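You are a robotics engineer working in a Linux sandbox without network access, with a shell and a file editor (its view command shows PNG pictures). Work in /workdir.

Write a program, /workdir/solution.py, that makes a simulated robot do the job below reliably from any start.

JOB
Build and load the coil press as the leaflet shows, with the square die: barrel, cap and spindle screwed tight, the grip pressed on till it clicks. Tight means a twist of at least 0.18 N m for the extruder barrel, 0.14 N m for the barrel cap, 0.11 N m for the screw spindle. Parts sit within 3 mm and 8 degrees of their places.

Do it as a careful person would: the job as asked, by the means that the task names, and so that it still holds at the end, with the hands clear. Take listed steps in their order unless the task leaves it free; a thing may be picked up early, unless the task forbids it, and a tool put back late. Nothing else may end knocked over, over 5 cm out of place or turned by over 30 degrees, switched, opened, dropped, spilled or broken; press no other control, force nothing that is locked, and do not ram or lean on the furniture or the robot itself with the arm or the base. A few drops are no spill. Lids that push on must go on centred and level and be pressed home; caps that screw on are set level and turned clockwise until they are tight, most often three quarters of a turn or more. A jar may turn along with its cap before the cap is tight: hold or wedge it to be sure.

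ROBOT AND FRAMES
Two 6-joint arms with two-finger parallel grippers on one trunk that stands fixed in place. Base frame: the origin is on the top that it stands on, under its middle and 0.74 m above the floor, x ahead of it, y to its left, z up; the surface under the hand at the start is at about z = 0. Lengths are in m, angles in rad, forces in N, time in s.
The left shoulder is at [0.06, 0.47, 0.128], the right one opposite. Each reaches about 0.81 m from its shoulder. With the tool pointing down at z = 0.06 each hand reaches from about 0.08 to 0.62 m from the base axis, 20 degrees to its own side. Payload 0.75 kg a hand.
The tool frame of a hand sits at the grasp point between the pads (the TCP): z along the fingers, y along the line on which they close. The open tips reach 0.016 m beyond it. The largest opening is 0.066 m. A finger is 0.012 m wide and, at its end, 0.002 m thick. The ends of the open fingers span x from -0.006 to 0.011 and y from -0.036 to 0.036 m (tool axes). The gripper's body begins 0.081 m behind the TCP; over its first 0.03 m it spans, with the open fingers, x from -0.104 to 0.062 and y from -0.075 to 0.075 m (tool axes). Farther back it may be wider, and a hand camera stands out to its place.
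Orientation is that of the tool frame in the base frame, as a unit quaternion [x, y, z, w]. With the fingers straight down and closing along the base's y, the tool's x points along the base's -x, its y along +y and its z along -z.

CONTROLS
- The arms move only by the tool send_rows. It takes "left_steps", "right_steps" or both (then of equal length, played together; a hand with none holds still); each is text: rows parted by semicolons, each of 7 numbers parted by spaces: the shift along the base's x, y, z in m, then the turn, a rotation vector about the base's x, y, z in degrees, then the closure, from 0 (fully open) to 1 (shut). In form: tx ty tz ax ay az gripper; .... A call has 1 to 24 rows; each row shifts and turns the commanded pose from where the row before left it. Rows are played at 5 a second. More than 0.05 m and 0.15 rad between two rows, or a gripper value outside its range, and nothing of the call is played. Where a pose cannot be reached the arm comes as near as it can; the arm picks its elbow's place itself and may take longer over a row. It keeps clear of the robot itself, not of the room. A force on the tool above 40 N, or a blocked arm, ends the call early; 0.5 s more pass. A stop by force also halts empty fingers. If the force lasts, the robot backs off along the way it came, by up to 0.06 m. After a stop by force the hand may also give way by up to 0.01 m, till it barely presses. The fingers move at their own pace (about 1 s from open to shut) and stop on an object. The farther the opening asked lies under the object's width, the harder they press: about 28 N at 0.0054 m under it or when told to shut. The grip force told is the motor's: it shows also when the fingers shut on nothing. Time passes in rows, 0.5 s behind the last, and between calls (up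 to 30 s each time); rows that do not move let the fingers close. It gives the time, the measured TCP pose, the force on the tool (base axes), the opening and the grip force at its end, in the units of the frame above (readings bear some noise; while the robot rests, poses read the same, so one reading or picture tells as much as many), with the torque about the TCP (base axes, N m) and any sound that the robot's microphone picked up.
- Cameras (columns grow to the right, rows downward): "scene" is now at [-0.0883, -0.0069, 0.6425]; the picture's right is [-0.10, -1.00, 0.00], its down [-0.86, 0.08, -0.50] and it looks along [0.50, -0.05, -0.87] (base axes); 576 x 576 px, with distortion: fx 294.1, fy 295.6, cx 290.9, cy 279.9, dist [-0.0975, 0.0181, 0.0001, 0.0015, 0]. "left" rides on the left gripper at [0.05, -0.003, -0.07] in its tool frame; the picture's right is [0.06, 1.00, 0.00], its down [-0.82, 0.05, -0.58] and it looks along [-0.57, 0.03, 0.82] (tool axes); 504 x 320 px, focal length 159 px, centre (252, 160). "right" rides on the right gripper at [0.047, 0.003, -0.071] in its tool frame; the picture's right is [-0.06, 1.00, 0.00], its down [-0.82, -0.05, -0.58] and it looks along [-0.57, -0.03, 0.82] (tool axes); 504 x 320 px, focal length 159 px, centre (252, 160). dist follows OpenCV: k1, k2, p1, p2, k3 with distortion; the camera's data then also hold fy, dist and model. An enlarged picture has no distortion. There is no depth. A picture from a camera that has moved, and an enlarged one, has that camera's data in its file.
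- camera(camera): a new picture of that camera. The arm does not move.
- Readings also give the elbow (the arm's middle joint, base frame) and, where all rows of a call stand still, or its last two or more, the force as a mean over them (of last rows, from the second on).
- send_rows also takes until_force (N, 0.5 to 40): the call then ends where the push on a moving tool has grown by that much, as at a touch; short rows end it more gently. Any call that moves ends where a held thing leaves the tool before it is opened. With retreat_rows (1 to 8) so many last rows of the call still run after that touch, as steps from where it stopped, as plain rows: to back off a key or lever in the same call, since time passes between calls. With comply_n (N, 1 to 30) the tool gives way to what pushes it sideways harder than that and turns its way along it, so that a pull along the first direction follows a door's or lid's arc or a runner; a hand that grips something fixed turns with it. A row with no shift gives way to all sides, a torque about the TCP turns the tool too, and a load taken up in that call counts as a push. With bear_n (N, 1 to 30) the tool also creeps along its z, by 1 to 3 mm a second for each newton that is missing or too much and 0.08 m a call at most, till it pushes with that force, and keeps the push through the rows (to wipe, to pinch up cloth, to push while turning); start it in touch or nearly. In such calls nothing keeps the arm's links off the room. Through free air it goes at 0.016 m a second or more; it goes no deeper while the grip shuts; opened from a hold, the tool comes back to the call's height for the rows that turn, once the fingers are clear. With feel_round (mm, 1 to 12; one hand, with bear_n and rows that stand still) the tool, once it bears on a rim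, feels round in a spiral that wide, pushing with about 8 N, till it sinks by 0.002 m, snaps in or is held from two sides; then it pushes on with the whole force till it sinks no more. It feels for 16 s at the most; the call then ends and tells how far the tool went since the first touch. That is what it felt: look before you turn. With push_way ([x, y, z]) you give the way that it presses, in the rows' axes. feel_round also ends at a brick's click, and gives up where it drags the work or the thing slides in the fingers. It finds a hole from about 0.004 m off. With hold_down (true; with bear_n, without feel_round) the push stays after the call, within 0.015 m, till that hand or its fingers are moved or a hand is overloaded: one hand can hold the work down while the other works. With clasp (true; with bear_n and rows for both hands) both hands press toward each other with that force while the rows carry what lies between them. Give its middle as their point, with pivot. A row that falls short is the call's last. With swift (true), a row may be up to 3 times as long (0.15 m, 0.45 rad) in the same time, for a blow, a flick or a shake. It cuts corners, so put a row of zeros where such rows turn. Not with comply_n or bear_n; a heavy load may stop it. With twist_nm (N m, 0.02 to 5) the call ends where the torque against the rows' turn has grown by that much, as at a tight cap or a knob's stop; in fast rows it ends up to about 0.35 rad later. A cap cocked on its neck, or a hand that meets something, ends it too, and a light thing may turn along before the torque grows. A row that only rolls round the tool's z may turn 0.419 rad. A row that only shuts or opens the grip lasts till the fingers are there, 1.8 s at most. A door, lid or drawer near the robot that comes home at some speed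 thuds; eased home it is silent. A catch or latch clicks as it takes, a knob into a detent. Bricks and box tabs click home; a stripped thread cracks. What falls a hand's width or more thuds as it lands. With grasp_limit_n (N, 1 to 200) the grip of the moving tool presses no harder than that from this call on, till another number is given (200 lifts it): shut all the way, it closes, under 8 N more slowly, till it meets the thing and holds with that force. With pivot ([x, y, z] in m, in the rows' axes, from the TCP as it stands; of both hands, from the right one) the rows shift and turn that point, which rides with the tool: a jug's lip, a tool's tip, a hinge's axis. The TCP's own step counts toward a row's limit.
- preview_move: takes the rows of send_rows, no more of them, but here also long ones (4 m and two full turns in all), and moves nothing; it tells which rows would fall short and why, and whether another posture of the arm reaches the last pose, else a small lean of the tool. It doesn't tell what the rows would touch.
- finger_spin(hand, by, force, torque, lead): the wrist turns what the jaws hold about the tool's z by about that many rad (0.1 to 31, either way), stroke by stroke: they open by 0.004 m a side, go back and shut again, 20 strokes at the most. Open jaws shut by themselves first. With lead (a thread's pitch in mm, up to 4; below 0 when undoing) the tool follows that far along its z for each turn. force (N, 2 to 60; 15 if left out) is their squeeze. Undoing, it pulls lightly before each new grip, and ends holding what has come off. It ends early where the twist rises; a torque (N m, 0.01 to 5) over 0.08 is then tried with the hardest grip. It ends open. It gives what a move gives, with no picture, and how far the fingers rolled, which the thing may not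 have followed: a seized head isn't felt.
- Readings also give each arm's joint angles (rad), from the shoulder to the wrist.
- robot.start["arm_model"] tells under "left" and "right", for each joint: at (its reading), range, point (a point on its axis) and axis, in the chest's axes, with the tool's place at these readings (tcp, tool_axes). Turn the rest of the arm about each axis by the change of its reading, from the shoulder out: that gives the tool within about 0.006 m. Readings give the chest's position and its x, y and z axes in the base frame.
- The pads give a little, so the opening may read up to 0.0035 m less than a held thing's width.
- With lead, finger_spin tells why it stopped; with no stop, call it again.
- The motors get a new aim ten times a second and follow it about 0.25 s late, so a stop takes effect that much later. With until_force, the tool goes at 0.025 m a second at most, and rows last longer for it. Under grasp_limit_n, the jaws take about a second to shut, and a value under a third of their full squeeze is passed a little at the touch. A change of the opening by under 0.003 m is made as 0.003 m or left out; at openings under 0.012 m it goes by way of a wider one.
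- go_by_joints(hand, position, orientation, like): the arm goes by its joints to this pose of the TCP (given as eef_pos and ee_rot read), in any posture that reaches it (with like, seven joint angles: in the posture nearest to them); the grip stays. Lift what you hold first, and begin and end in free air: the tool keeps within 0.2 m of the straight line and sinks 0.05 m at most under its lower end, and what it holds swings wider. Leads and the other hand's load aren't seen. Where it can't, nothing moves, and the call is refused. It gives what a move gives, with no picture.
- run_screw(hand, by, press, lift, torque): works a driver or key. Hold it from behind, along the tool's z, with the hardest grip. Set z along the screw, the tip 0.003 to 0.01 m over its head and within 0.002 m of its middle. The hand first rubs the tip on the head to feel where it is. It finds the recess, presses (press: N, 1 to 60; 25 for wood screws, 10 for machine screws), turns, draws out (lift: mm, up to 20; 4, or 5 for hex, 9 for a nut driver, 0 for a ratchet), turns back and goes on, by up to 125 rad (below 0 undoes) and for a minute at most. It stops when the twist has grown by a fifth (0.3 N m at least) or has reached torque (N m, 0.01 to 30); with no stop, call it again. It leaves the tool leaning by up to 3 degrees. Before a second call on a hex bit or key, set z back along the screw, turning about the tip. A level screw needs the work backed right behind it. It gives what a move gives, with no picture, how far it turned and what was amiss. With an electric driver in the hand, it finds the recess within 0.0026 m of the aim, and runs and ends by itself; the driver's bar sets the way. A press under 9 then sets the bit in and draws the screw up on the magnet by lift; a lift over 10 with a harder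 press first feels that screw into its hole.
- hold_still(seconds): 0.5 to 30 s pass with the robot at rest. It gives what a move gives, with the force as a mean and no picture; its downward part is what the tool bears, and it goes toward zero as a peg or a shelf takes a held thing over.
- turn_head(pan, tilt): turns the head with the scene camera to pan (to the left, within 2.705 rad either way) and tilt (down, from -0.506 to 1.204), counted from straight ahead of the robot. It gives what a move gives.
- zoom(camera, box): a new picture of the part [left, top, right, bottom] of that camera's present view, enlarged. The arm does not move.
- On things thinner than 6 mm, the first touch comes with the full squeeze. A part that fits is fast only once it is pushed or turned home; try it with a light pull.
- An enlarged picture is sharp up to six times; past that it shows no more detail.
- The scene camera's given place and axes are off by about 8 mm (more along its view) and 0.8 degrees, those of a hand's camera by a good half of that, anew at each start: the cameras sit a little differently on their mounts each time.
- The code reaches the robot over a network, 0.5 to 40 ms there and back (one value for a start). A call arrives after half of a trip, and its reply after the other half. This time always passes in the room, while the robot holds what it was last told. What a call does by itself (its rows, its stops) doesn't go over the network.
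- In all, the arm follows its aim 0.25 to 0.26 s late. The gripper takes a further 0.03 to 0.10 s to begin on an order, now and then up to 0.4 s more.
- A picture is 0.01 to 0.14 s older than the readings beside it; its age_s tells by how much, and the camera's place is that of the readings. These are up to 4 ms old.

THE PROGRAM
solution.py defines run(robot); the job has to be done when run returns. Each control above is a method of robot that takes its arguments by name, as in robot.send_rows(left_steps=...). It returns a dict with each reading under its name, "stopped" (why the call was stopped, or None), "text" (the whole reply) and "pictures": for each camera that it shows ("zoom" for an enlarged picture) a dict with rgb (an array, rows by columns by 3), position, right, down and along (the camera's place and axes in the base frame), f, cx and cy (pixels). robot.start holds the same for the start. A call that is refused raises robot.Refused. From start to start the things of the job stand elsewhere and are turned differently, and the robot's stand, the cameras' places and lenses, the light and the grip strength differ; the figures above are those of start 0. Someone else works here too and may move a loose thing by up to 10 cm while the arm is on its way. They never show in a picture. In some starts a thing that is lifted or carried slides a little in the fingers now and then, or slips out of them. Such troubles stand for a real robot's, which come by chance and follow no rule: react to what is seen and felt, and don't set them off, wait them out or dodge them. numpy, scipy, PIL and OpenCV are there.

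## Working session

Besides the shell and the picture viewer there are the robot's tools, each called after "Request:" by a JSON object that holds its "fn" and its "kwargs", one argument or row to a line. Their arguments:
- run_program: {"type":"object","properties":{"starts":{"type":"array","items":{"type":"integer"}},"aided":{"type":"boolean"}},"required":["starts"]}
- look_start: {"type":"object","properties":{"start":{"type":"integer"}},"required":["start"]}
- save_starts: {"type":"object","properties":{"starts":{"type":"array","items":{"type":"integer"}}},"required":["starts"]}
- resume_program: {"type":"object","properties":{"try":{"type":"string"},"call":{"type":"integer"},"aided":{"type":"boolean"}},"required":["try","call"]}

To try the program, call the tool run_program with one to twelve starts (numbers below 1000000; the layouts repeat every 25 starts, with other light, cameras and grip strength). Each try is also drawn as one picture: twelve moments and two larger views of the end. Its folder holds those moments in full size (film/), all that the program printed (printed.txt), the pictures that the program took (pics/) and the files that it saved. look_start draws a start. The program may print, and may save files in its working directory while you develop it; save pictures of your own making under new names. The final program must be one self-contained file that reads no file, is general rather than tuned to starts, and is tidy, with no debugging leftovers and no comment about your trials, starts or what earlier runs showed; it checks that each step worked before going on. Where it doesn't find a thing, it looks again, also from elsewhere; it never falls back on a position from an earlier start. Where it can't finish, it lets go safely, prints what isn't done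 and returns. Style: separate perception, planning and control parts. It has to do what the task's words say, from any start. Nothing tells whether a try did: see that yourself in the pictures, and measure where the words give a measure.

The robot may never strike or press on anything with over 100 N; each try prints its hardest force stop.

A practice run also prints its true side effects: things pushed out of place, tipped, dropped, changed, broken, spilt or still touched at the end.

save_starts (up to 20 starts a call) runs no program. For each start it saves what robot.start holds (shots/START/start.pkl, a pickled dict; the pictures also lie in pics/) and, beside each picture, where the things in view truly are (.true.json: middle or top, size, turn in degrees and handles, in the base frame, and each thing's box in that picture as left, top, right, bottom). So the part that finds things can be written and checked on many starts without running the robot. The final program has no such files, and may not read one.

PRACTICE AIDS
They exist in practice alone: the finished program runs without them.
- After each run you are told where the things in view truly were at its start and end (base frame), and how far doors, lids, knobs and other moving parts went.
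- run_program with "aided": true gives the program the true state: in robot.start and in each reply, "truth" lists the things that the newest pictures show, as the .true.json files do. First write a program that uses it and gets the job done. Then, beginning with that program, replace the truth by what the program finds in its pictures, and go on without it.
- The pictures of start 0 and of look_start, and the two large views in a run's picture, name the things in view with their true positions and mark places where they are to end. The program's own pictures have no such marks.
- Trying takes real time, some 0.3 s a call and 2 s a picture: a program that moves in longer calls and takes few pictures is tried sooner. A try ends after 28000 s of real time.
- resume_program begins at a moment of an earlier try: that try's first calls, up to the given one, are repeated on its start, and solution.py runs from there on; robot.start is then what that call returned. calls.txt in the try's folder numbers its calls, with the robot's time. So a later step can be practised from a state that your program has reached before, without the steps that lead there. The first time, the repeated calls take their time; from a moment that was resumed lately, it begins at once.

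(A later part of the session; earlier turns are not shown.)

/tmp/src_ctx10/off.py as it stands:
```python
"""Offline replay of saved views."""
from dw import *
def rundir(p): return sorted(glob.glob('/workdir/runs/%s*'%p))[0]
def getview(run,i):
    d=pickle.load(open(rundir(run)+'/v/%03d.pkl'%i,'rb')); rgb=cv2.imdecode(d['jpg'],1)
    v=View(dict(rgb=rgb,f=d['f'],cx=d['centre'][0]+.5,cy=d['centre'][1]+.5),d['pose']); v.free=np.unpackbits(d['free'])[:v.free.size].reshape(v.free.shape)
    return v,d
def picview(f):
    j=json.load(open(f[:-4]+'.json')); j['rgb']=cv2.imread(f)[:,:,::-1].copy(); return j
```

```bash
cd /workdir && cat src/p3_planning.py
```

```text
# ======================================================================================
# Planning
# ======================================================================================

JOINTS = [0, 1, 3, 4, 5, 6]     # the readings list a third joint that these arms lack
LIMIT_MARGINS = np.array([0.17, 0.06, 0.17, 0.17, 0.17, 0.17])
DETOUR = 9                      # the cost of having to lay a part down once more
HOVER = 0.04                    # height from which the hand comes down on a thing


class Chain:
    """Kinematics of one arm: waist, shoulder, elbow and a spherical wrist."""

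    def __init__(self, start, hand):
        model = start["arm_model"][hand]
        points = np.array(model["point"]) + start["chest position"]
        at = np.array(model["at"])[JOINTS]
        self.limits = np.array(model["range"])[JOINTS]
        self.sense = np.sign(model["axis"][0][2])
        self.shoulder = points[1]
        upper = points[3] - points[1]
        self.upper, self.fore = norm(upper), norm(points[5] - points[3])
        self.hand = norm(np.add(model["tcp"], start["chest position"]) - points[5])
        self.crook = np.arctan2(upper @ heading(self.sense * at[0]), upper[2]) - at[1]

    def links(self, q):
        """The elbow's place, the wrist's place and the tool's pose."""
        waist = rot_z(self.sense * q[0])
        elbow = self.shoulder + waist @ rot_y(q[1] + self.crook)[:, 2] * self.upper
        forearm = waist @ rot_y(q[1] + q[2])
        wrist = elbow + forearm[:, 2] * self.fore
        R = forearm @ rot_z(self.sense * q[3]) @ rot_y(q[4]) @ rot_z(self.sense * q[5])
        return elbow, wrist, Pose(R, wrist + R[:, 2] * self.hand)

    def forward(self, q):
        return self.links(q)[2]

    def jacobian(self, q, point):
        """How a point of the tool frame shifts, and the tool turns, with each joint."""
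        tool = self.forward(q)
        moved = [self.forward(q + nudge) for nudge in 1e-5 * np.eye(6)]
        return np.array([np.r_[pose(point) - tool(point), rotvec(pose.R @ tool.R.T)]
                         for pose in moved]).T / 1e-5

    def stretch(self, pose):
        """How much of its full length the arm needs for a pose."""
        return norm(pose.at(-self.hand) - self.shoulder) / (self.upper + self.fore)

    def inverse(self, pose):
        """Joint angles for a pose, or as near to it as the arm stretches."""
        wrist = pose.at(-self.hand) - self.shoulder
        azimuth, out, span = np.arctan2(wrist[1], wrist[0]), norm(wrist[:2]), norm(wrist)
        cosine = (self.upper ** 2 + span ** 2 - self.fore ** 2) / (2 * self.upper * span)
        upper = np.arctan2(out, wrist[2]) - np.arccos(np.clip(cosine, -1, 1))
        fore = np.arctan2(out - self.upper * np.sin(upper), wrist[2] - self.upper * np.cos(upper))
        rest = (rot_z(azimuth) @ rot_y(fore)).T @ pose.R
        return np.array([self.sense * azimuth, upper - self.crook, fore - upper + self.crook,
                         self.sense * np.arctan2(rest[1, 2], rest[0, 2]),
                         np.arccos(np.clip(rest[2, 2], -1, 1)),
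                         self.sense * np.arctan2(rest[2, 1], -rest[2, 0])])

    def strain(self, pose):
        """How awkward a pose is: 0 is easy, infinity is out of range or singular."""
        q, stretch = self.inverse(pose), self.stretch(pose)
        room = (np.minimum(q - self.limits[:, 0], self.limits[:, 1] - q) - LIMIT_MARGINS).min()
        if not 0.3 < stretch < 0.985 or room < 0 or q[4] < 0.2:
            return np.inf
        return (12 * max(stretch - 0.87, 0) + 30 * max(stretch - 0.96, 0) + max(0.33 - room, 0)
                + 1.5 * max(0.6 - q[4], 0) + 0.1 * abs(q[3]) + 0.05 * abs(q[5]))

    def dead_band(self, q):
        """Each joint's mean of command minus reading, and half the width of its dead band."""
        _, wrist, tool = self.links(q)
        near, far = np.array([wrist - self.shoulder, tool.p - self.shoulder]) @ heading(self.sense * q[0])
        lever = max(0.525 * near + 0.475 * far - 0.45, -0.25)
        return (np.array([0, -17.1 - 62.4 * lever, -10.6 - 15 * (far - near), 0, 0, 0]) / 1000,
                np.array([2.9, 18.7 + 28.3 * lever, 8.5, 1.8, 2.8, 3.3]) / 1000)

    def facing(self, point, lean=0.0, roll=0.0, swing=0.0):
        """A tool pose: pointing down, leant outward (or swung aside from that), rolled."""
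        out = point - self.shoulder
        R = rot_z(np.arctan2(out[1], out[0]) + swing) @ rot_y(np.pi - lean) @ rot_z(roll)
        return Pose(R, point)


def hand_spheres(opening, load=()):
    """The gripper, and the points of what it holds, as rows of x, y, z, radius."""
    body = [(x, y, z) for x in np.linspace(-0.104, 0.062, 8) for y in np.linspace(-0.075, 0.075, 7)
            for z in (-0.081, -0.111) if x > -0.06 or abs(y) < 0.04]
    fingers = np.hstack([np.vstack([TIPS + side * opening / 2 * Y, finger_points(opening, side)])
                         for side in (1, -1)])
    points = np.vstack([fingers.reshape(-1, 3), np.reshape(load, (-1, 3))])
    bulges = [(0.05, 0, -0.07, 0.017), (-0.075, 0, -0.125, 0.035), (0, 0, -0.135, 0.05),
              (0, 0, -0.17, 0.045)]
    return np.vstack([np.column_stack([points, np.zeros(len(points))]),
                      np.column_stack([body, np.full(len(body), 0.003)]), bulges])


def arm_spheres(chain, q, hand):
    elbow, wrist, tool = chain.links(q)
    flanks = np.outer([0.026, -0.026], heading(chain.sense * q[0] + np.pi / 2))
    return np.vstack([np.column_stack([tool(hand[:, :3]), hand[:, 3]]),
                      np.linspace([*wrist, 0.045], [*elbow, 0.045], 9),
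                      *(np.linspace([*elbow + flank, 0.04], [*chain.shoulder + flank, 0.04], 10)[:-3]
                        for flank in flanks)])


class World:
    """Where everything stands, as far as it is known."""

    def __init__(self):
        self.places = {}        # pose of each loose or built-in part, and of the fixtures
        self.built = []

    def press(self):
        """The shape of the press's top parts as built so far, in the stand's frame."""
        layers = [STAND, *self.built]
        drawn = [part for part in layers if part is STAND or part.thread][-2:]
        return stacked([(part.shape, part.seat) for part in drawn],
                       [(part.shape, part.seat) for part in layers if part not in drawn])

    def floor(self, points, margin=0.0):
        """The height of the table or the board under points, the board widened by a margin."""
        local = np.abs(self.places[BOARD].inv(points))
        return BOARD.height * (local < BOARD.shape.bounds[1] + margin)[..., :2].all(-1)

    def rested(self, part, pose, eye, leeway):
        """A sighted pose, moved along the line of sight until it rests on the floor, within a leeway."""
        if (np.abs(self.places[STAND].inv(part.middle(pose))[:2]) < STAND.shape.bounds[1][:2]).all():
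            return pose
        points, sight = pose(part.shape.hull), part.middle(pose) - eye
        sunk = (self.floor(points, -0.006) - points[:, 2]).max()
        raised = (points[:, 2] - self.floor(points, 0.006)).min()
        lift = max(sunk - leeway / 2, 0) - max(raised - leeway - 0.009 * (part in RAILS), 0)
        return pose.shifted(lift * sight / min(sight[2], -0.5 * norm(sight)))

    def neighbours(self, part):
        """The small things so near a loose part that they may be in the fingers' way."""
        outline = self.places[part](part.shape.hull)
        return [other for other, pose in self.places.items()
                if other in ORDER + BYSTANDERS and other not in [part, *self.built]
                and other.shape.distance(pose.inv(outline)).min() < 0.03]

    def move_press(self, stand):
        self.places[STAND] = stand
        self.places.update({part: stand.shifted(part.seat * Z) for part in self.built})

    def clearance(self, spheres, ignore=(), table=True):
        """The least gap, up to 0.1, between the spheres and any thing not ignored."""
        points, radii = spheres[:, :3], spheres[:, 3]
        gap = min(float((points[:, 2] - radii).min()), 0.1) if table else 0.1
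        for thing, pose in self.places.items():
            if thing not in ignore:
                local = pose.inv(points)
                low, high = thing.shape.bounds
                near = np.maximum(low - local, local - high).max(1) - radii < gap
                if near.any():
                    gap = min(gap, float((thing.shape.distance(local[near]) - radii[near]).min()))
        return gap


def joint_span(a, b):
    return float((np.abs(b - a) * [2.2, 2.2, 1.6, 1, 1, 0.8]).max())


def grasp(part, azimuth, lean, side=1):
    """A tool pose in a part's frame, leaning from its axis; the ring is taken by its wall."""
    R = rot_z(azimuth) @ rot_y(np.pi - lean)
    height = part.hold - ((TIPS - PINCH) @ R[2]).min()
    return Pose(R, height * Z) @ Pose(p=side * 0.02515 * Y * (part is RING) - PINCH)


def grasps(part, pose):
    """Ways to take a part from above: a cost, its pose with x turned downhill, a grasp of that."""
    leans = np.radians([-120, -105, -90, -78, -65, -50, -35, -20, 0,
                        15, 24, 32, 40, 46, 52, 56, 59.5, 62, 65, 71, 77, 90, 105, 120])
    for end in ends(part, pose):
        if end.axis[2] < 0.9:
            end = end @ Pose(rot_z(np.arctan2(-end.R[2, 1], -end.R[2, 0])))
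        upright = end.axis[2] > 0.75
        spare = part.height - part.hold - 0.006 if upright and part.stands else 0
        for azimuth, lean, side in product(around(36 if upright else 72), leans,
                                           (1, -1)[:1 + (part is RING)]):
            way = grasp(part, azimuth, lean, side)
            R = end.R @ way.R
            slant = np.arccos(-R[2, 2].clip(-1, 1))
            if slant < 1.14 and abs(R[2, 1]) < 0.5:
                cost = (1.5 * abs(R[2, 1]) + 0.4 * slant + 20 * max(slant - 1.06, 0)
                        + 0.5 * max(way.R[2, 0], 0))
                for rise in np.arange(0, max(spare, 0.001), 0.0039):
                    yield cost + 100 * rise, end, way.shifted(rise * Z)


def bearing(tool):
    """The azimuth that a tool faces, square to the line on which its fingers close."""
    return float(np.arctan2(-tool.R[0, 1], tool.R[1, 1]))


def approach_width(part, spare=0.016):
    return min(part.width + spare, FULL_OPENING)


@dataclass
class Carry:
    """A way to bring a part from one pose to another in one grasp."""
    cost: float
    source: Pose
    grasp: Pose
    target: Pose
    opening: float = None       # of the fingers as they come down on it


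class Planner:
    """Finds postures, routes and grasps for one arm that keep clear of the world."""

    def __init__(self, world, arm):
        self.world, self.arm, self.chain = world, arm, arm.chain
        self.hand = arm.spheres()
        self.efforts, self.picks = {}, {}

    def gap(self, q, hand=None, ignore=()):
        spheres = arm_spheres(self.chain, q, self.hand if hand is None else hand)
        return self.world.clearance(spheres, ignore)

    def route(self, goal):
        """Joint postures that lead to the goal posture, raising the arm where need be, or None."""
        start = self.arm.q
        ends = [(q, min(self.gap(q), 0.025) - 0.003) for q in (start, goal)]

        def clear(a, b, margin):
            return all(self.gap(q) >= min(margin, *(gap + 0.06 * joint_span(q, end)
                                                    for end, gap in ends))
                       for q in np.linspace(a, b, 2 + int(joint_span(a, b) / 0.05)))

        def raised(q, by):
            return np.clip(q + by * np.array([0, -1, 0.2, 0, 0.5, 0]), *self.chain.limits.T)

        lifts = sorted(product((0, 0.12, 0.25, 0.45, 0.7), repeat=2), key=sum)
        detours = [[raised(start, a), raised(goal, b)] for a, b in lifts]
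        chance = np.random.default_rng(0)
        for a, b in lifts[3:] * 3:
            via = raised((start + goal) / 2, 0.4) + chance.normal(0, 0.3, 6) * [1, 1, 1, 0, 0, 0]
            detours.append([raised(start, a), via, raised(goal, b)])
        for margin, detour in product((0.025, 0.012, 0.004), detours):
            corners = [start, *detour, goal]
            if all(clear(a, b, margin) for a, b in zip(corners, corners[1:])):
                return corners[1:]
        return None

    def escape(self):
        """A tool pose next to the present one at which the arm has more room."""
        steps = 0.015 * np.array(list(product((0, -1, 1), (0, -1, 1), (1, 0))))
        return max(map(self.arm.pose.shifted, steps), key=lambda tool: self.gap(self.chain.inverse(tool)))

    def viewpoints(self, point, distances=(0.085, 0.13, 0.2), slant=0.0):
        """Tool poses from which the hand's camera sees a point well, the easiest first.

        slant is the angle from the vertical that the line of sight should have at least.
        """
        found = []
        for distance, lean, roll, swing in product(distances, (0, 0.3, 0.6, 0.9),
                                                   np.arange(-3, 4) * 0.85, (0, -0.7, 0.7)):
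            tool = self.chain.facing(point, lean, roll, swing) @ Pose(p=(-0.015, 0, -distance))
            askew = angle_between(point - tool(self.arm.mount.p), -Z)
            cost = (self.chain.strain(tool) + 0.6 * max(askew - 0.4, 5 * (slant - askew), 0)
                    + 0.2 * lean + 3 * distance)
            if ((lean or not swing) and cost < np.inf and askew < 1.05
                    and self.gap(self.chain.inverse(tool)) > 0.03):
                found.append((cost, tool))
        return [tool for _, tool in sorted(found, key=lambda entry: entry[0])]

    def overviews(self, point):
        """Tool poses from which the hand's camera looks nearly straight down on a point."""
        found, inward = [], unit((self.chain.shoulder - point) * [1, 1, 0])
        for slant, lean, roll, swing in product((0.1, 0.2, 0.3), (0, 0.3, 0.6, 0.9, 1.1),
                                                np.arange(-6, 7) * 0.45, (0, -0.6, 0.6)):
            R = self.chain.facing(point, lean, roll, swing).R
            tool = Pose(R, point + 0.1 * (Z + slant * inward) - R @ self.arm.mount.p)
            view = self.arm.outlook(tool)
            off_centre = np.abs(2 * view.project(point) / view.size - 1).max()
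            cost = self.chain.strain(tool) + 3 * slant + 0.5 * off_centre
            if cost < np.inf and off_centre < 0.7 and self.gap(self.chain.inverse(tool)) > 0.015:
                if self.arm.mask(view, tool).shows(view.project([point]))[0]:
                    found.append((cost, tool))
        return [tool for _, tool in sorted(found, key=lambda entry: entry[0])]

    def vantages(self, tool, shape, pose, level):
        """Poses near a tool pose that show a shape past the load, above all from a level up."""
        aside, found = tool.R[:, 1], []
        for side, back, up in product((0, 0.035, -0.035, 0.065, -0.065), (0, 0.03, 0.06, -0.03),
                                      (0.02, 0.045, 0.07)):
            near = tool.shifted(side * aside - back * np.cross(aside, Z) + up * Z)
            if self.chain.strain(near) < np.inf and self.gap(self.chain.inverse(near)) > 0.008:
                view = self.arm.mask(self.arm.outlook(near), near)
                points, pixels, _ = edges_in_picture(view, shape, pose, 3)
                shown = view.shows(pixels)
                steep = unit(view.pose.p - [*pose.p[:2], level])[2]
                worth = shown.mean() + np.mean([0, *shown[points[:, 2] > level]]) + min(steep, 0.55)
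                found.append((5 * norm(near.p - tool.p) - worth, near))
        return [near for _, near in sorted(found, key=lambda entry: entry[0])]

    def has_room(self, part, tool, opening=None, hover=HOVER):
        """Whether the hand can come straight down to a part at this tool pose, and shut."""
        margin = min(part.hold / 2, 0.002)
        hand = np.vstack([hand_spheres(opening or approach_width(part)),
                          hand_spheres(part.width)[:20]])
        return all(self.chain.strain(tool.shifted(up * Z)) < np.inf
                   and self.gap(self.chain.inverse(tool.shifted(up * Z)), hand, [part]) > margin
                   for up in (0, hover / 2, hover))

    def reaches(self, part, spot):
        """Whether the hand can come down on a spot at all."""
        return any(self.has_room(part, self.chain.facing(spot + 0.03 * Z, lean, 0, swing))
                   for lean, swing in product((0.7, 1.0, 0.4), (0, 0.5, -0.5, 1, -1)))

    def effort(self, part, tool):
        """The cost of letting a part go at this tool pose; it is infinite without room."""
        key = (part, *np.round(np.r_[200 * tool.p, 20 * tool.R[:, :2].ravel()]))
        if key not in self.efforts:
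            cost = self.chain.strain(tool) + 0.3 * angle_between(tool.axis, -Z)
            hover = HOVER if tool.p[2] < 0.15 else HOVER / 2     # high up, the reach is short
            fits = cost < np.inf and self.has_room(part, tool.shifted(0.004 * Z), None, hover)
            self.efforts[key] = cost if fits else np.inf
        return self.efforts[key]

    def first_turn(self, part, tool):
        """Cost and angle of turning a part in the grasp that brought it, so that its thread takes."""
        options, worst = [], 0
        for angle in (0, 0.5, 1):
            turned = tool.turned(rot_z(-angle), self.world.places[STAND].p)
            worst = max(worst, self.effort(part, turned)) if worst < np.inf else worst
            options.append((worst + 1.2 * (1 - angle), angle))
        return min(options)

    def setting(self, part, way, targets):
        """The cost and pose of the easiest target for a part in this grasp."""
        def cost(target):
            if part.thread and target.p[2] > part.entry:    # on the press
                return self.first_turn(part, target @ way)[0]
            return self.effort(part, target @ way)

        return min(((cost(target), target) for target in targets), key=lambda pair: pair[0],
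                   default=(np.inf, None))

    def carry(self, part, source, targets):
        """The easiest way to take a part to one of the targets(grasp); its cost may be infinite."""
        if source not in self.picks:
            self.picks[source] = sorted(((cost + self.chain.strain(end @ way), end, way)
                                         for cost, end, way in grasps(part, source)),
                                        key=lambda pick: pick[0])
        best = Carry(np.inf, source, None, None)
        outline = source(part.shape.hull)
        lift = np.clip((self.world.floor(outline) - outline[:, 2]).max(), 0, 0.003) * Z
        for cost, end, way in self.picks[source]:
            if cost + 0.2 >= best.cost:
                break
            setting, target = self.setting(part, way, targets(way))
            for risk, spare in ((0, 0.016), (1.5, 0.006)):
                carry = Carry(cost + risk + 1.5 * setting, end, way, target, approach_width(part, spare))
                if carry.cost < best.cost and self.has_room(part, (end @ way).shifted(lift), carry.opening):
                    best = carry
        return best

    def upright(self, point, way, swings=(0, 18, -18, 34, -34, 50, -50, 70, -70, 150, -150)):
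        """Upright poses at a point that turn a grasp of the part to various bearings."""
        ahead = bearing(self.chain.facing(point))
        return [Pose(rot_z(ahead + swing - bearing(way)), point) for swing in np.radians(swings)]

    def entries(self, part, way):
        """The poses in which a part in this grasp can begin to enter the press."""
        stand = self.world.places[STAND]
        if part is DIE:
            return [Pose(rot_z(yaw), stand.at(part.entry)) for yaw in around(4, stand.yaw)]
        if part is RING:    # it is drawn taut across the arm, where that is soft
            return self.upright(stand.at(part.entry), way, (0, 15, -15, 30, -30))
        return self.upright(stand.at(part.entry), way)

    def delivery(self, part, source):
        """The easiest way to take a part straight to the press, with the camera above its rim."""
        def targets(way):
            return self.entries(part, way) if way.axis[2] < (-0.42 if part.stands else -0.3) else []

        return self.carry(part, source, targets)

    def unloading(self):
        """A way to set the load down on any free spot, held as it is, whatever its attitude."""
        part, held = self.arm.part, self.arm.held
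        for lean, spot in product((0.6, 0.3, 0.9, 0), free_spots(self.world, part, [self.arm])):
            load = self.chain.facing(spot, lean) @ held
            load = load.shifted(spot - [*part.middle(load)[:2], load(part.shape.hull)[:, 2].min()])
            if self.has_room(part, (load @ held.inv).shifted(0.004 * Z)):
                return Carry(0, None, held.inv, load)
        raise Trouble(f"there is no room to put down the {part.name}")

    def stroke(self, part, pose):
        """Lean, first bearing and angle of a long and easy stroke for screwing a part."""
        ahead, found = bearing(self.chain.facing(pose.p)), []
        for lean, half, swing in product(np.radians([15, 24, 32, 40, 48, 56]),
                                         (0.75, 0.6, 0.45, 0.3), (0, 0.3, -0.3)):
            tools = [Pose(p=pose.p) @ grasp(part, ahead + swing + k * half, lean)
                     for k in (1, 0.5, 0, -0.5, -1)]
            cost = max(map(self.chain.strain, tools)) - 1.5 * half + 0.2 * lean
            found.append((cost, tools, (lean, ahead + swing + half, 2 * half)))
        for cost, tools, stroke in sorted(found, key=lambda entry: entry[0]):
            if cost < np.inf and all(self.has_room(part, tool) for tool in tools):
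                return stroke
        raise Trouble(f"the hand has no room to turn the {part.name}")


def free_spots(world, part, arms):
    """Places of the board with room for a part, the one that the arms reach best first."""
    board, found = world.places[BOARD], []
    radius = max(part.shape.bounds[1][0], part.height / 2)
    for x, y in product(np.arange(-0.3, 0.301, 0.02), np.arange(-0.11, 0.111, 0.02)):
        spot = board([x, y, BOARD.height])
        room = world.clearance(np.array([[*spot + 0.02 * Z, 0]]), [part, BOARD], False) - radius
        if room > 0.012 and abs(y) + radius < 0.135:
            reach = max(norm(spot - arm.chain.shoulder) for arm in arms)
            found.append((reach - 1.5 * min(room, 0.045), spot))
    spots = []
    for _, spot in sorted(found, key=lambda entry: entry[0]):
        if all(norm(spot - other) > 0.035 for other in spots):
            spots.append(spot)
    return spots


def ferrying(world, part, arm, builder, limit=np.inf):
    """The easiest way for an arm to lay a part where the builder, or itself, can take it on.

    Its cost is infinite if there is none under the limit.
    """
    mover, taker = Planner(world, arm), Planner(world, builder)
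    stages = [(spot, taker) for spot in free_spots(world, part, [arm, builder])
              if mover.reaches(part, spot) and taker.reaches(part, spot)][:10]
    if arm is not builder:
        stages += [(spot, mover) for spot in free_spots(world, part, [arm])
                   if mover.reaches(part, spot)][:4]
    level = Pose(rot_y(np.pi / 2), (-part.height / 2, 0, part.shape.bounds[1][0]))
    choices = [([Pose(p=spot)], taker) for spot, taker in stages if part.stands]
    choices += [([Pose(rot_z(yaw), spot) @ level for yaw in around(12)], taker)
                for spot, taker in stages if part.lies]
    best = Carry(np.inf, None, None, None)
    for count, (rests, taker) in enumerate(choices):
        if min(best.cost, limit) < min(2.4 + 0.4 * count, DETOUR):
            break
        for rest in rests:
            def targets(way):
                return mover.upright(rest.p, way) if rest.axis[2] > 0.9 else [rest]

            if arm.part:
                cost, target = mover.setting(part, arm.held.inv, targets(arm.held.inv))
                carry = Carry(1.5 * cost, None, arm.held.inv, target)
            else:
                carry = mover.carry(part, world.places[part], targets)
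            if carry.cost + 0.5 < min(best.cost, limit):
                carry.cost = max(carry.cost, 1.2) + min(taker.delivery(part, rest).cost, DETOUR)
                best = carry if carry.cost < min(best.cost, limit) else best
    return best
```

```bash
cd /workdir && cat src/p4_control.py; cat exp/q8.py
```

```text
# ======================================================================================
# Control
# ======================================================================================

FULL_OPENING = 0.066
STIFFNESS = np.array([43, 140, 200, 78, 37, 10.4])      # of the joints, N m per rad


class Link:
    """Passes calls to the robot and keeps the newest readings."""

    def __init__(self, robot):
        self.robot, self.now = robot, robot.start

    def __call__(self, control, **arguments):
        try:
            reply = getattr(self.robot, control)(**arguments)
        except self.robot.Refused as refusal:
            raise Trouble(f"the robot refused: {refusal}") from refusal
        if "left_eef_pos" in reply:
            self.now = reply
        return reply


class Arm:
    """One arm with its camera. Its poses are corrected for the joints' zero errors."""

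    def __init__(self, link, hand):
        self.link, self.hand = link, hand
        self.chain = Chain(link.now, hand)
        self.offsets = np.zeros(6)      # true joint angles minus their readings
        self.shift = np.zeros(3)        # from the frame of its readings to the working frame
        self.slack = np.zeros(6)        # where each command stands in its dead band
        self.closure = 0.0
        self.parked = False
        self.lens = link.now["pictures"][hand]
        given = self.read_pose.inv @ camera_pose(self.lens)
        self.mount, self.mount_fit = find_mount(View(self.lens, given), self.opening)
        self.part, self.held = None, None       # what it holds, and where in the tool frame

    def read(self, name):
        return self.link.now[f"{self.hand}_{name}"]

    @property
    def read_pose(self):
        return Pose(Rotation.from_quat(self.read("ee_rot")).as_matrix(), self.read("eef_pos"))

    @property
    def q(self):
        return self.chain.inverse(self.read_pose.shifted(self.shift)) + self.offsets

    @property
    def pose(self):
        return self.chain.forward(self.q)

    @property
    def eye(self):
        return self.pose(self.mount.p)

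    @property
    def opening(self):
        return self.read("opening")

    @property
    def load(self):
        """The pose of what it holds."""
        return self.pose @ self.held

    def rebase(self, shift):
        self.shift = self.shift + shift
        self.chain.shoulder = self.chain.shoulder + shift

    def spheres(self):
        load = self.held(self.part.shape.hull) if self.part else ()
        return hand_spheres(self.opening, load)

    def carrying(self, target, tool):
        """The tool pose nearest to a given one that puts the load's foot and axis on a target."""
        load = tool @ self.held
        R = turn_onto(load.axis, target.axis)
        if self.part is DIE:
            R = rot_z(wrap(target.yaw - Pose(R @ load.R).yaw, np.pi / 2)) @ R
        return tool.turned(R, load.p).shifted(target.p - load.p)

    def send(self, steps, **options):
        """Play rows of shift and turn; returns why they were stopped, if they were."""
        for first in range(0, len(steps), 24):
            rows = [" ".join(f"{v:.6f}" for v in (*step[:3], *np.degrees(step[3:]), self.closure))
                    for step in steps[first:first + 24]]
            reply = self.link("send_rows", **{f"{self.hand}_steps": ";".join(rows)}, **options)
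            if reply["stopped"]:
                self.relax()
                return reply["stopped"]
        return None

    def relax(self):
        """Note that the robot has put the command onto the measured pose."""
        droop, play = self.chain.dead_band(self.q)
        self.slack = np.clip(-droop, -play, play)

    def follow(self, path, force=None, rest=1, **options):
        """Go through joint postures, one a row, taking up the dead bands on the way.

        With a force, the tool is taken to be in touch, and bears on the work that hard.
        """
        start = last = self.q
        droop, play = self.chain.dead_band(start)
        aims, side = [start + droop + self.slack], np.clip(self.slack / play, -1, 1)
        for q in path:
            droop, play = self.chain.dead_band(q)
            moving = np.abs(q - last) > 0.25 * np.sqrt(play * 0.002)
            side, last = np.where(moving, np.sign(q - last), side), np.where(moving, q, last)
            bend = 0 if force is None else force @ self.chain.jacobian(q, PINCH)[:3] / STIFFNESS
            aims.append(last + droop + side * play + bend)
        poses = [self.chain.forward(aim - self.offsets) for aim in aims]
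        steps = []
        for a, b in zip(poses, poses[1:]):
            step = np.r_[b.p - a.p, rotvec(b.R @ a.R.T)]
            count = 1 + int(max(norm(step[:3]) / 0.048, norm(step[3:]) / 0.145))
            steps += [step / count] * count
        stopped = self.send(steps + [np.zeros(6)] * rest, **options)
        if not stopped:
            self.slack = aims[-1] - droop - self.q
        if not stopped and force is None:
            moved = (np.abs(self.q - start) > 0.004) & (np.abs(side) == 1)
            self.slack = np.where(moved, side * play, np.clip(self.slack, -play, play))
        return stopped

    def line(self, goal, step=0.012, **options):
        """Go straight to a pose, by about step a row."""
        start = self.pose
        span = max(norm(goal.p - start.p), 0.15 * norm(rotvec(goal.R @ start.R.T)))
        count = 1 + int(span / step)
        path = [self.chain.inverse(start.toward(goal, (i + 1) / count)) for i in range(count)]
        return self.follow(path, **options)

    def swing(self, start, centre, angle, sink=0.0, **options):
        """Turn from a pose about the vertical through a point, sinking by so much."""
        shares = np.linspace(0, 1, 2 + int(abs(angle) / 0.125))[1:]
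        poses = [start.turned(rot_z(s * angle), centre).shifted(-s * sink * Z) for s in shares]
        return self.follow([self.chain.inverse(pose) for pose in poses], **options)

    def settle(self, goal, point=PINCH, aside=0.0005, height=0.0015, tilt=0.02, tries=8):
        """Correct until a point of the tool frame is in its place within these tolerances.

        Joints that would have to cross their dead band first are spared where others will do.
        """
        weights, stalled = 1 / np.array([aside, aside, height, tilt, tilt, tilt]), []
        for _ in range(tries):
            q, pose, play = self.q, self.pose, self.chain.dead_band(self.q)[1]
            miss = weights * np.r_[goal(point) - pose(point), rotvec(goal.R @ pose.R.T)]
            slopes = weights[:, None] * self.chain.jacobian(q, point)

            def correction(free):
                used = slopes * free
                damping = np.diag(0.02 * (slopes ** 2).sum(0))
                step = np.linalg.solve(used.T @ used + damping, used.T @ miss)
                doubt = 0.12 * (np.abs(np.sign(step) * play - self.slack) + np.abs(step) + play / 4)
                return norm(np.r_[slopes @ step - miss, (slopes * doubt * free).ravel()]), step

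            _, step = min(map(correction, product((0, 1), repeat=6)), key=lambda c: c[0])
            if norm(miss) < 1 or not step.any() or self.follow([q + step]):
                break
            if norm(slopes @ (self.q - q)) > 0.25 * norm(slopes @ step):
                stalled = []
            elif np.abs(sum(stalled := [*stalled, step])).max() > 0.012:    # something is in the way
                self.slack = self.slack + sum(stalled)
                break

    def travel(self, postures):
        """Go by the joints through some postures, easing in and out."""
        corners = np.array([self.q, *postures])
        marks = np.r_[0, np.cumsum([joint_span(a, b) + 1e-9 for a, b in zip(corners, corners[1:])])]
        share = np.linspace(0, 1, 3 + int(marks[-1] / 0.08))[1:]
        along = marks[-1] * (share - 0.12 * np.sin(2 * np.pi * share))
        return self.follow(np.column_stack([np.interp(along, marks, q) for q in corners.T]))

    def open(self, width=FULL_OPENING):
        gripping = self.closure == 1
        self.closure = float(np.clip(1 - width / FULL_OPENING, 0, 1))
        self.send([np.zeros(6)])
        if gripping:
            self.relax()
        self.part = self.held = None

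    def shut(self, squeeze):
        self.closure = 1.0
        self.send([np.zeros(6)], grasp_limit_n=squeeze)

    def bear_down(self):
        """Press straight down ever harder, then ease off; returns whether something clicked."""
        goal = self.pose.shifted(-0.002 * Z)
        for force in (10, 18, 24, 29, 34):
            stopped = self.line(goal, force=-force * Z, rest=3)
            clicked = any(sound in self.link.now["text"] for sound in ("snap", "click"))
            if clicked or stopped:
                break
        self.line(self.pose, force=0 * Z)
        return clicked

    def outlook(self, tool):
        """The geometry of the hand's whole view at a tool pose."""
        return View(self.lens, tool @ self.mount)

    def mask(self, view, tool, load=True):
        """Hide the fingers in a view, and what they hold."""
        for side in (1, -1):
            view.hide(tool(finger_points(self.opening, side)), 2)
        if load and self.part:
            view.hide_body(self.part.shape, tool @ self.held)
        return view

    def look(self, points=None, margin=0.0, load=True):
        """A new view from the hand, enlarged on some points."""
        view = take_view(self.link, self.hand, self.outlook(self.pose), points, margin)
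        return self.mask(view, self.pose, load)


def take_view(link, camera, whole, points, margin):
    """A new picture of a camera whose whole view is given, enlarged to show some points."""
    share, centre = 1.0, whole.size / 2
    if points is not None:
        pixels = whole.project(points)
        extent = np.ptp(pixels, axis=0) + 2 * margin / max(whole.pixel_size(points.mean(0)), 1e-4)
        share = np.clip((extent / whole.size).max(), 1 / 5.5, 1)
        centre = (pixels.min(0) + pixels.max(0)) / 2
    half = whole.size * share / 2
    centre = np.clip(centre, half, whole.size - half)
    box = [float(v) for v in (*(centre - half), *(centre + half))]
    return View(link("zoom", camera=camera, box=box)["pictures"]["zoom"], whole.pose)
import sys; sys.path.insert(0,'/workdir/src')
from off import *
import re
part=eval(sys.argv[1])
for d in sorted(glob.glob('/workdir/runs/05[134]*')):
    T=open(d+'/trace.txt').read().split('\n'); n=0; o=[]
    for l in T:
        m=re.search(r' c(\d+) . '+part.name[-12:]+r' \[(.*?)\].*mid-stand \[(.*?)\] TRUE mid-stand \[(.*?)\] \S+ t(\d+)',l)
        if m and n<6:
            D=pickle.load(open(d+'/v/%03d.pkl'%int(m[1]),'rb'))
            if D['radius']==.03 and D['shape'].screen is None:
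                r=D['result']; n+=1
                t=np.degrees(angle_between(r.pose.axis,Z)); t=min(t,180-t); tt=int(m[5]); tt=min(tt,180-tt)
                if r.sure: o.append('%.2f:%.0f/%d%s'%(angle_between(D['pose'].p-part.middle(r.pose),Z),t,tt,'!!' if abs(t-tt)>9 else ''))
    if o: print(d[-3:],*o,end=' | ')
print()
```

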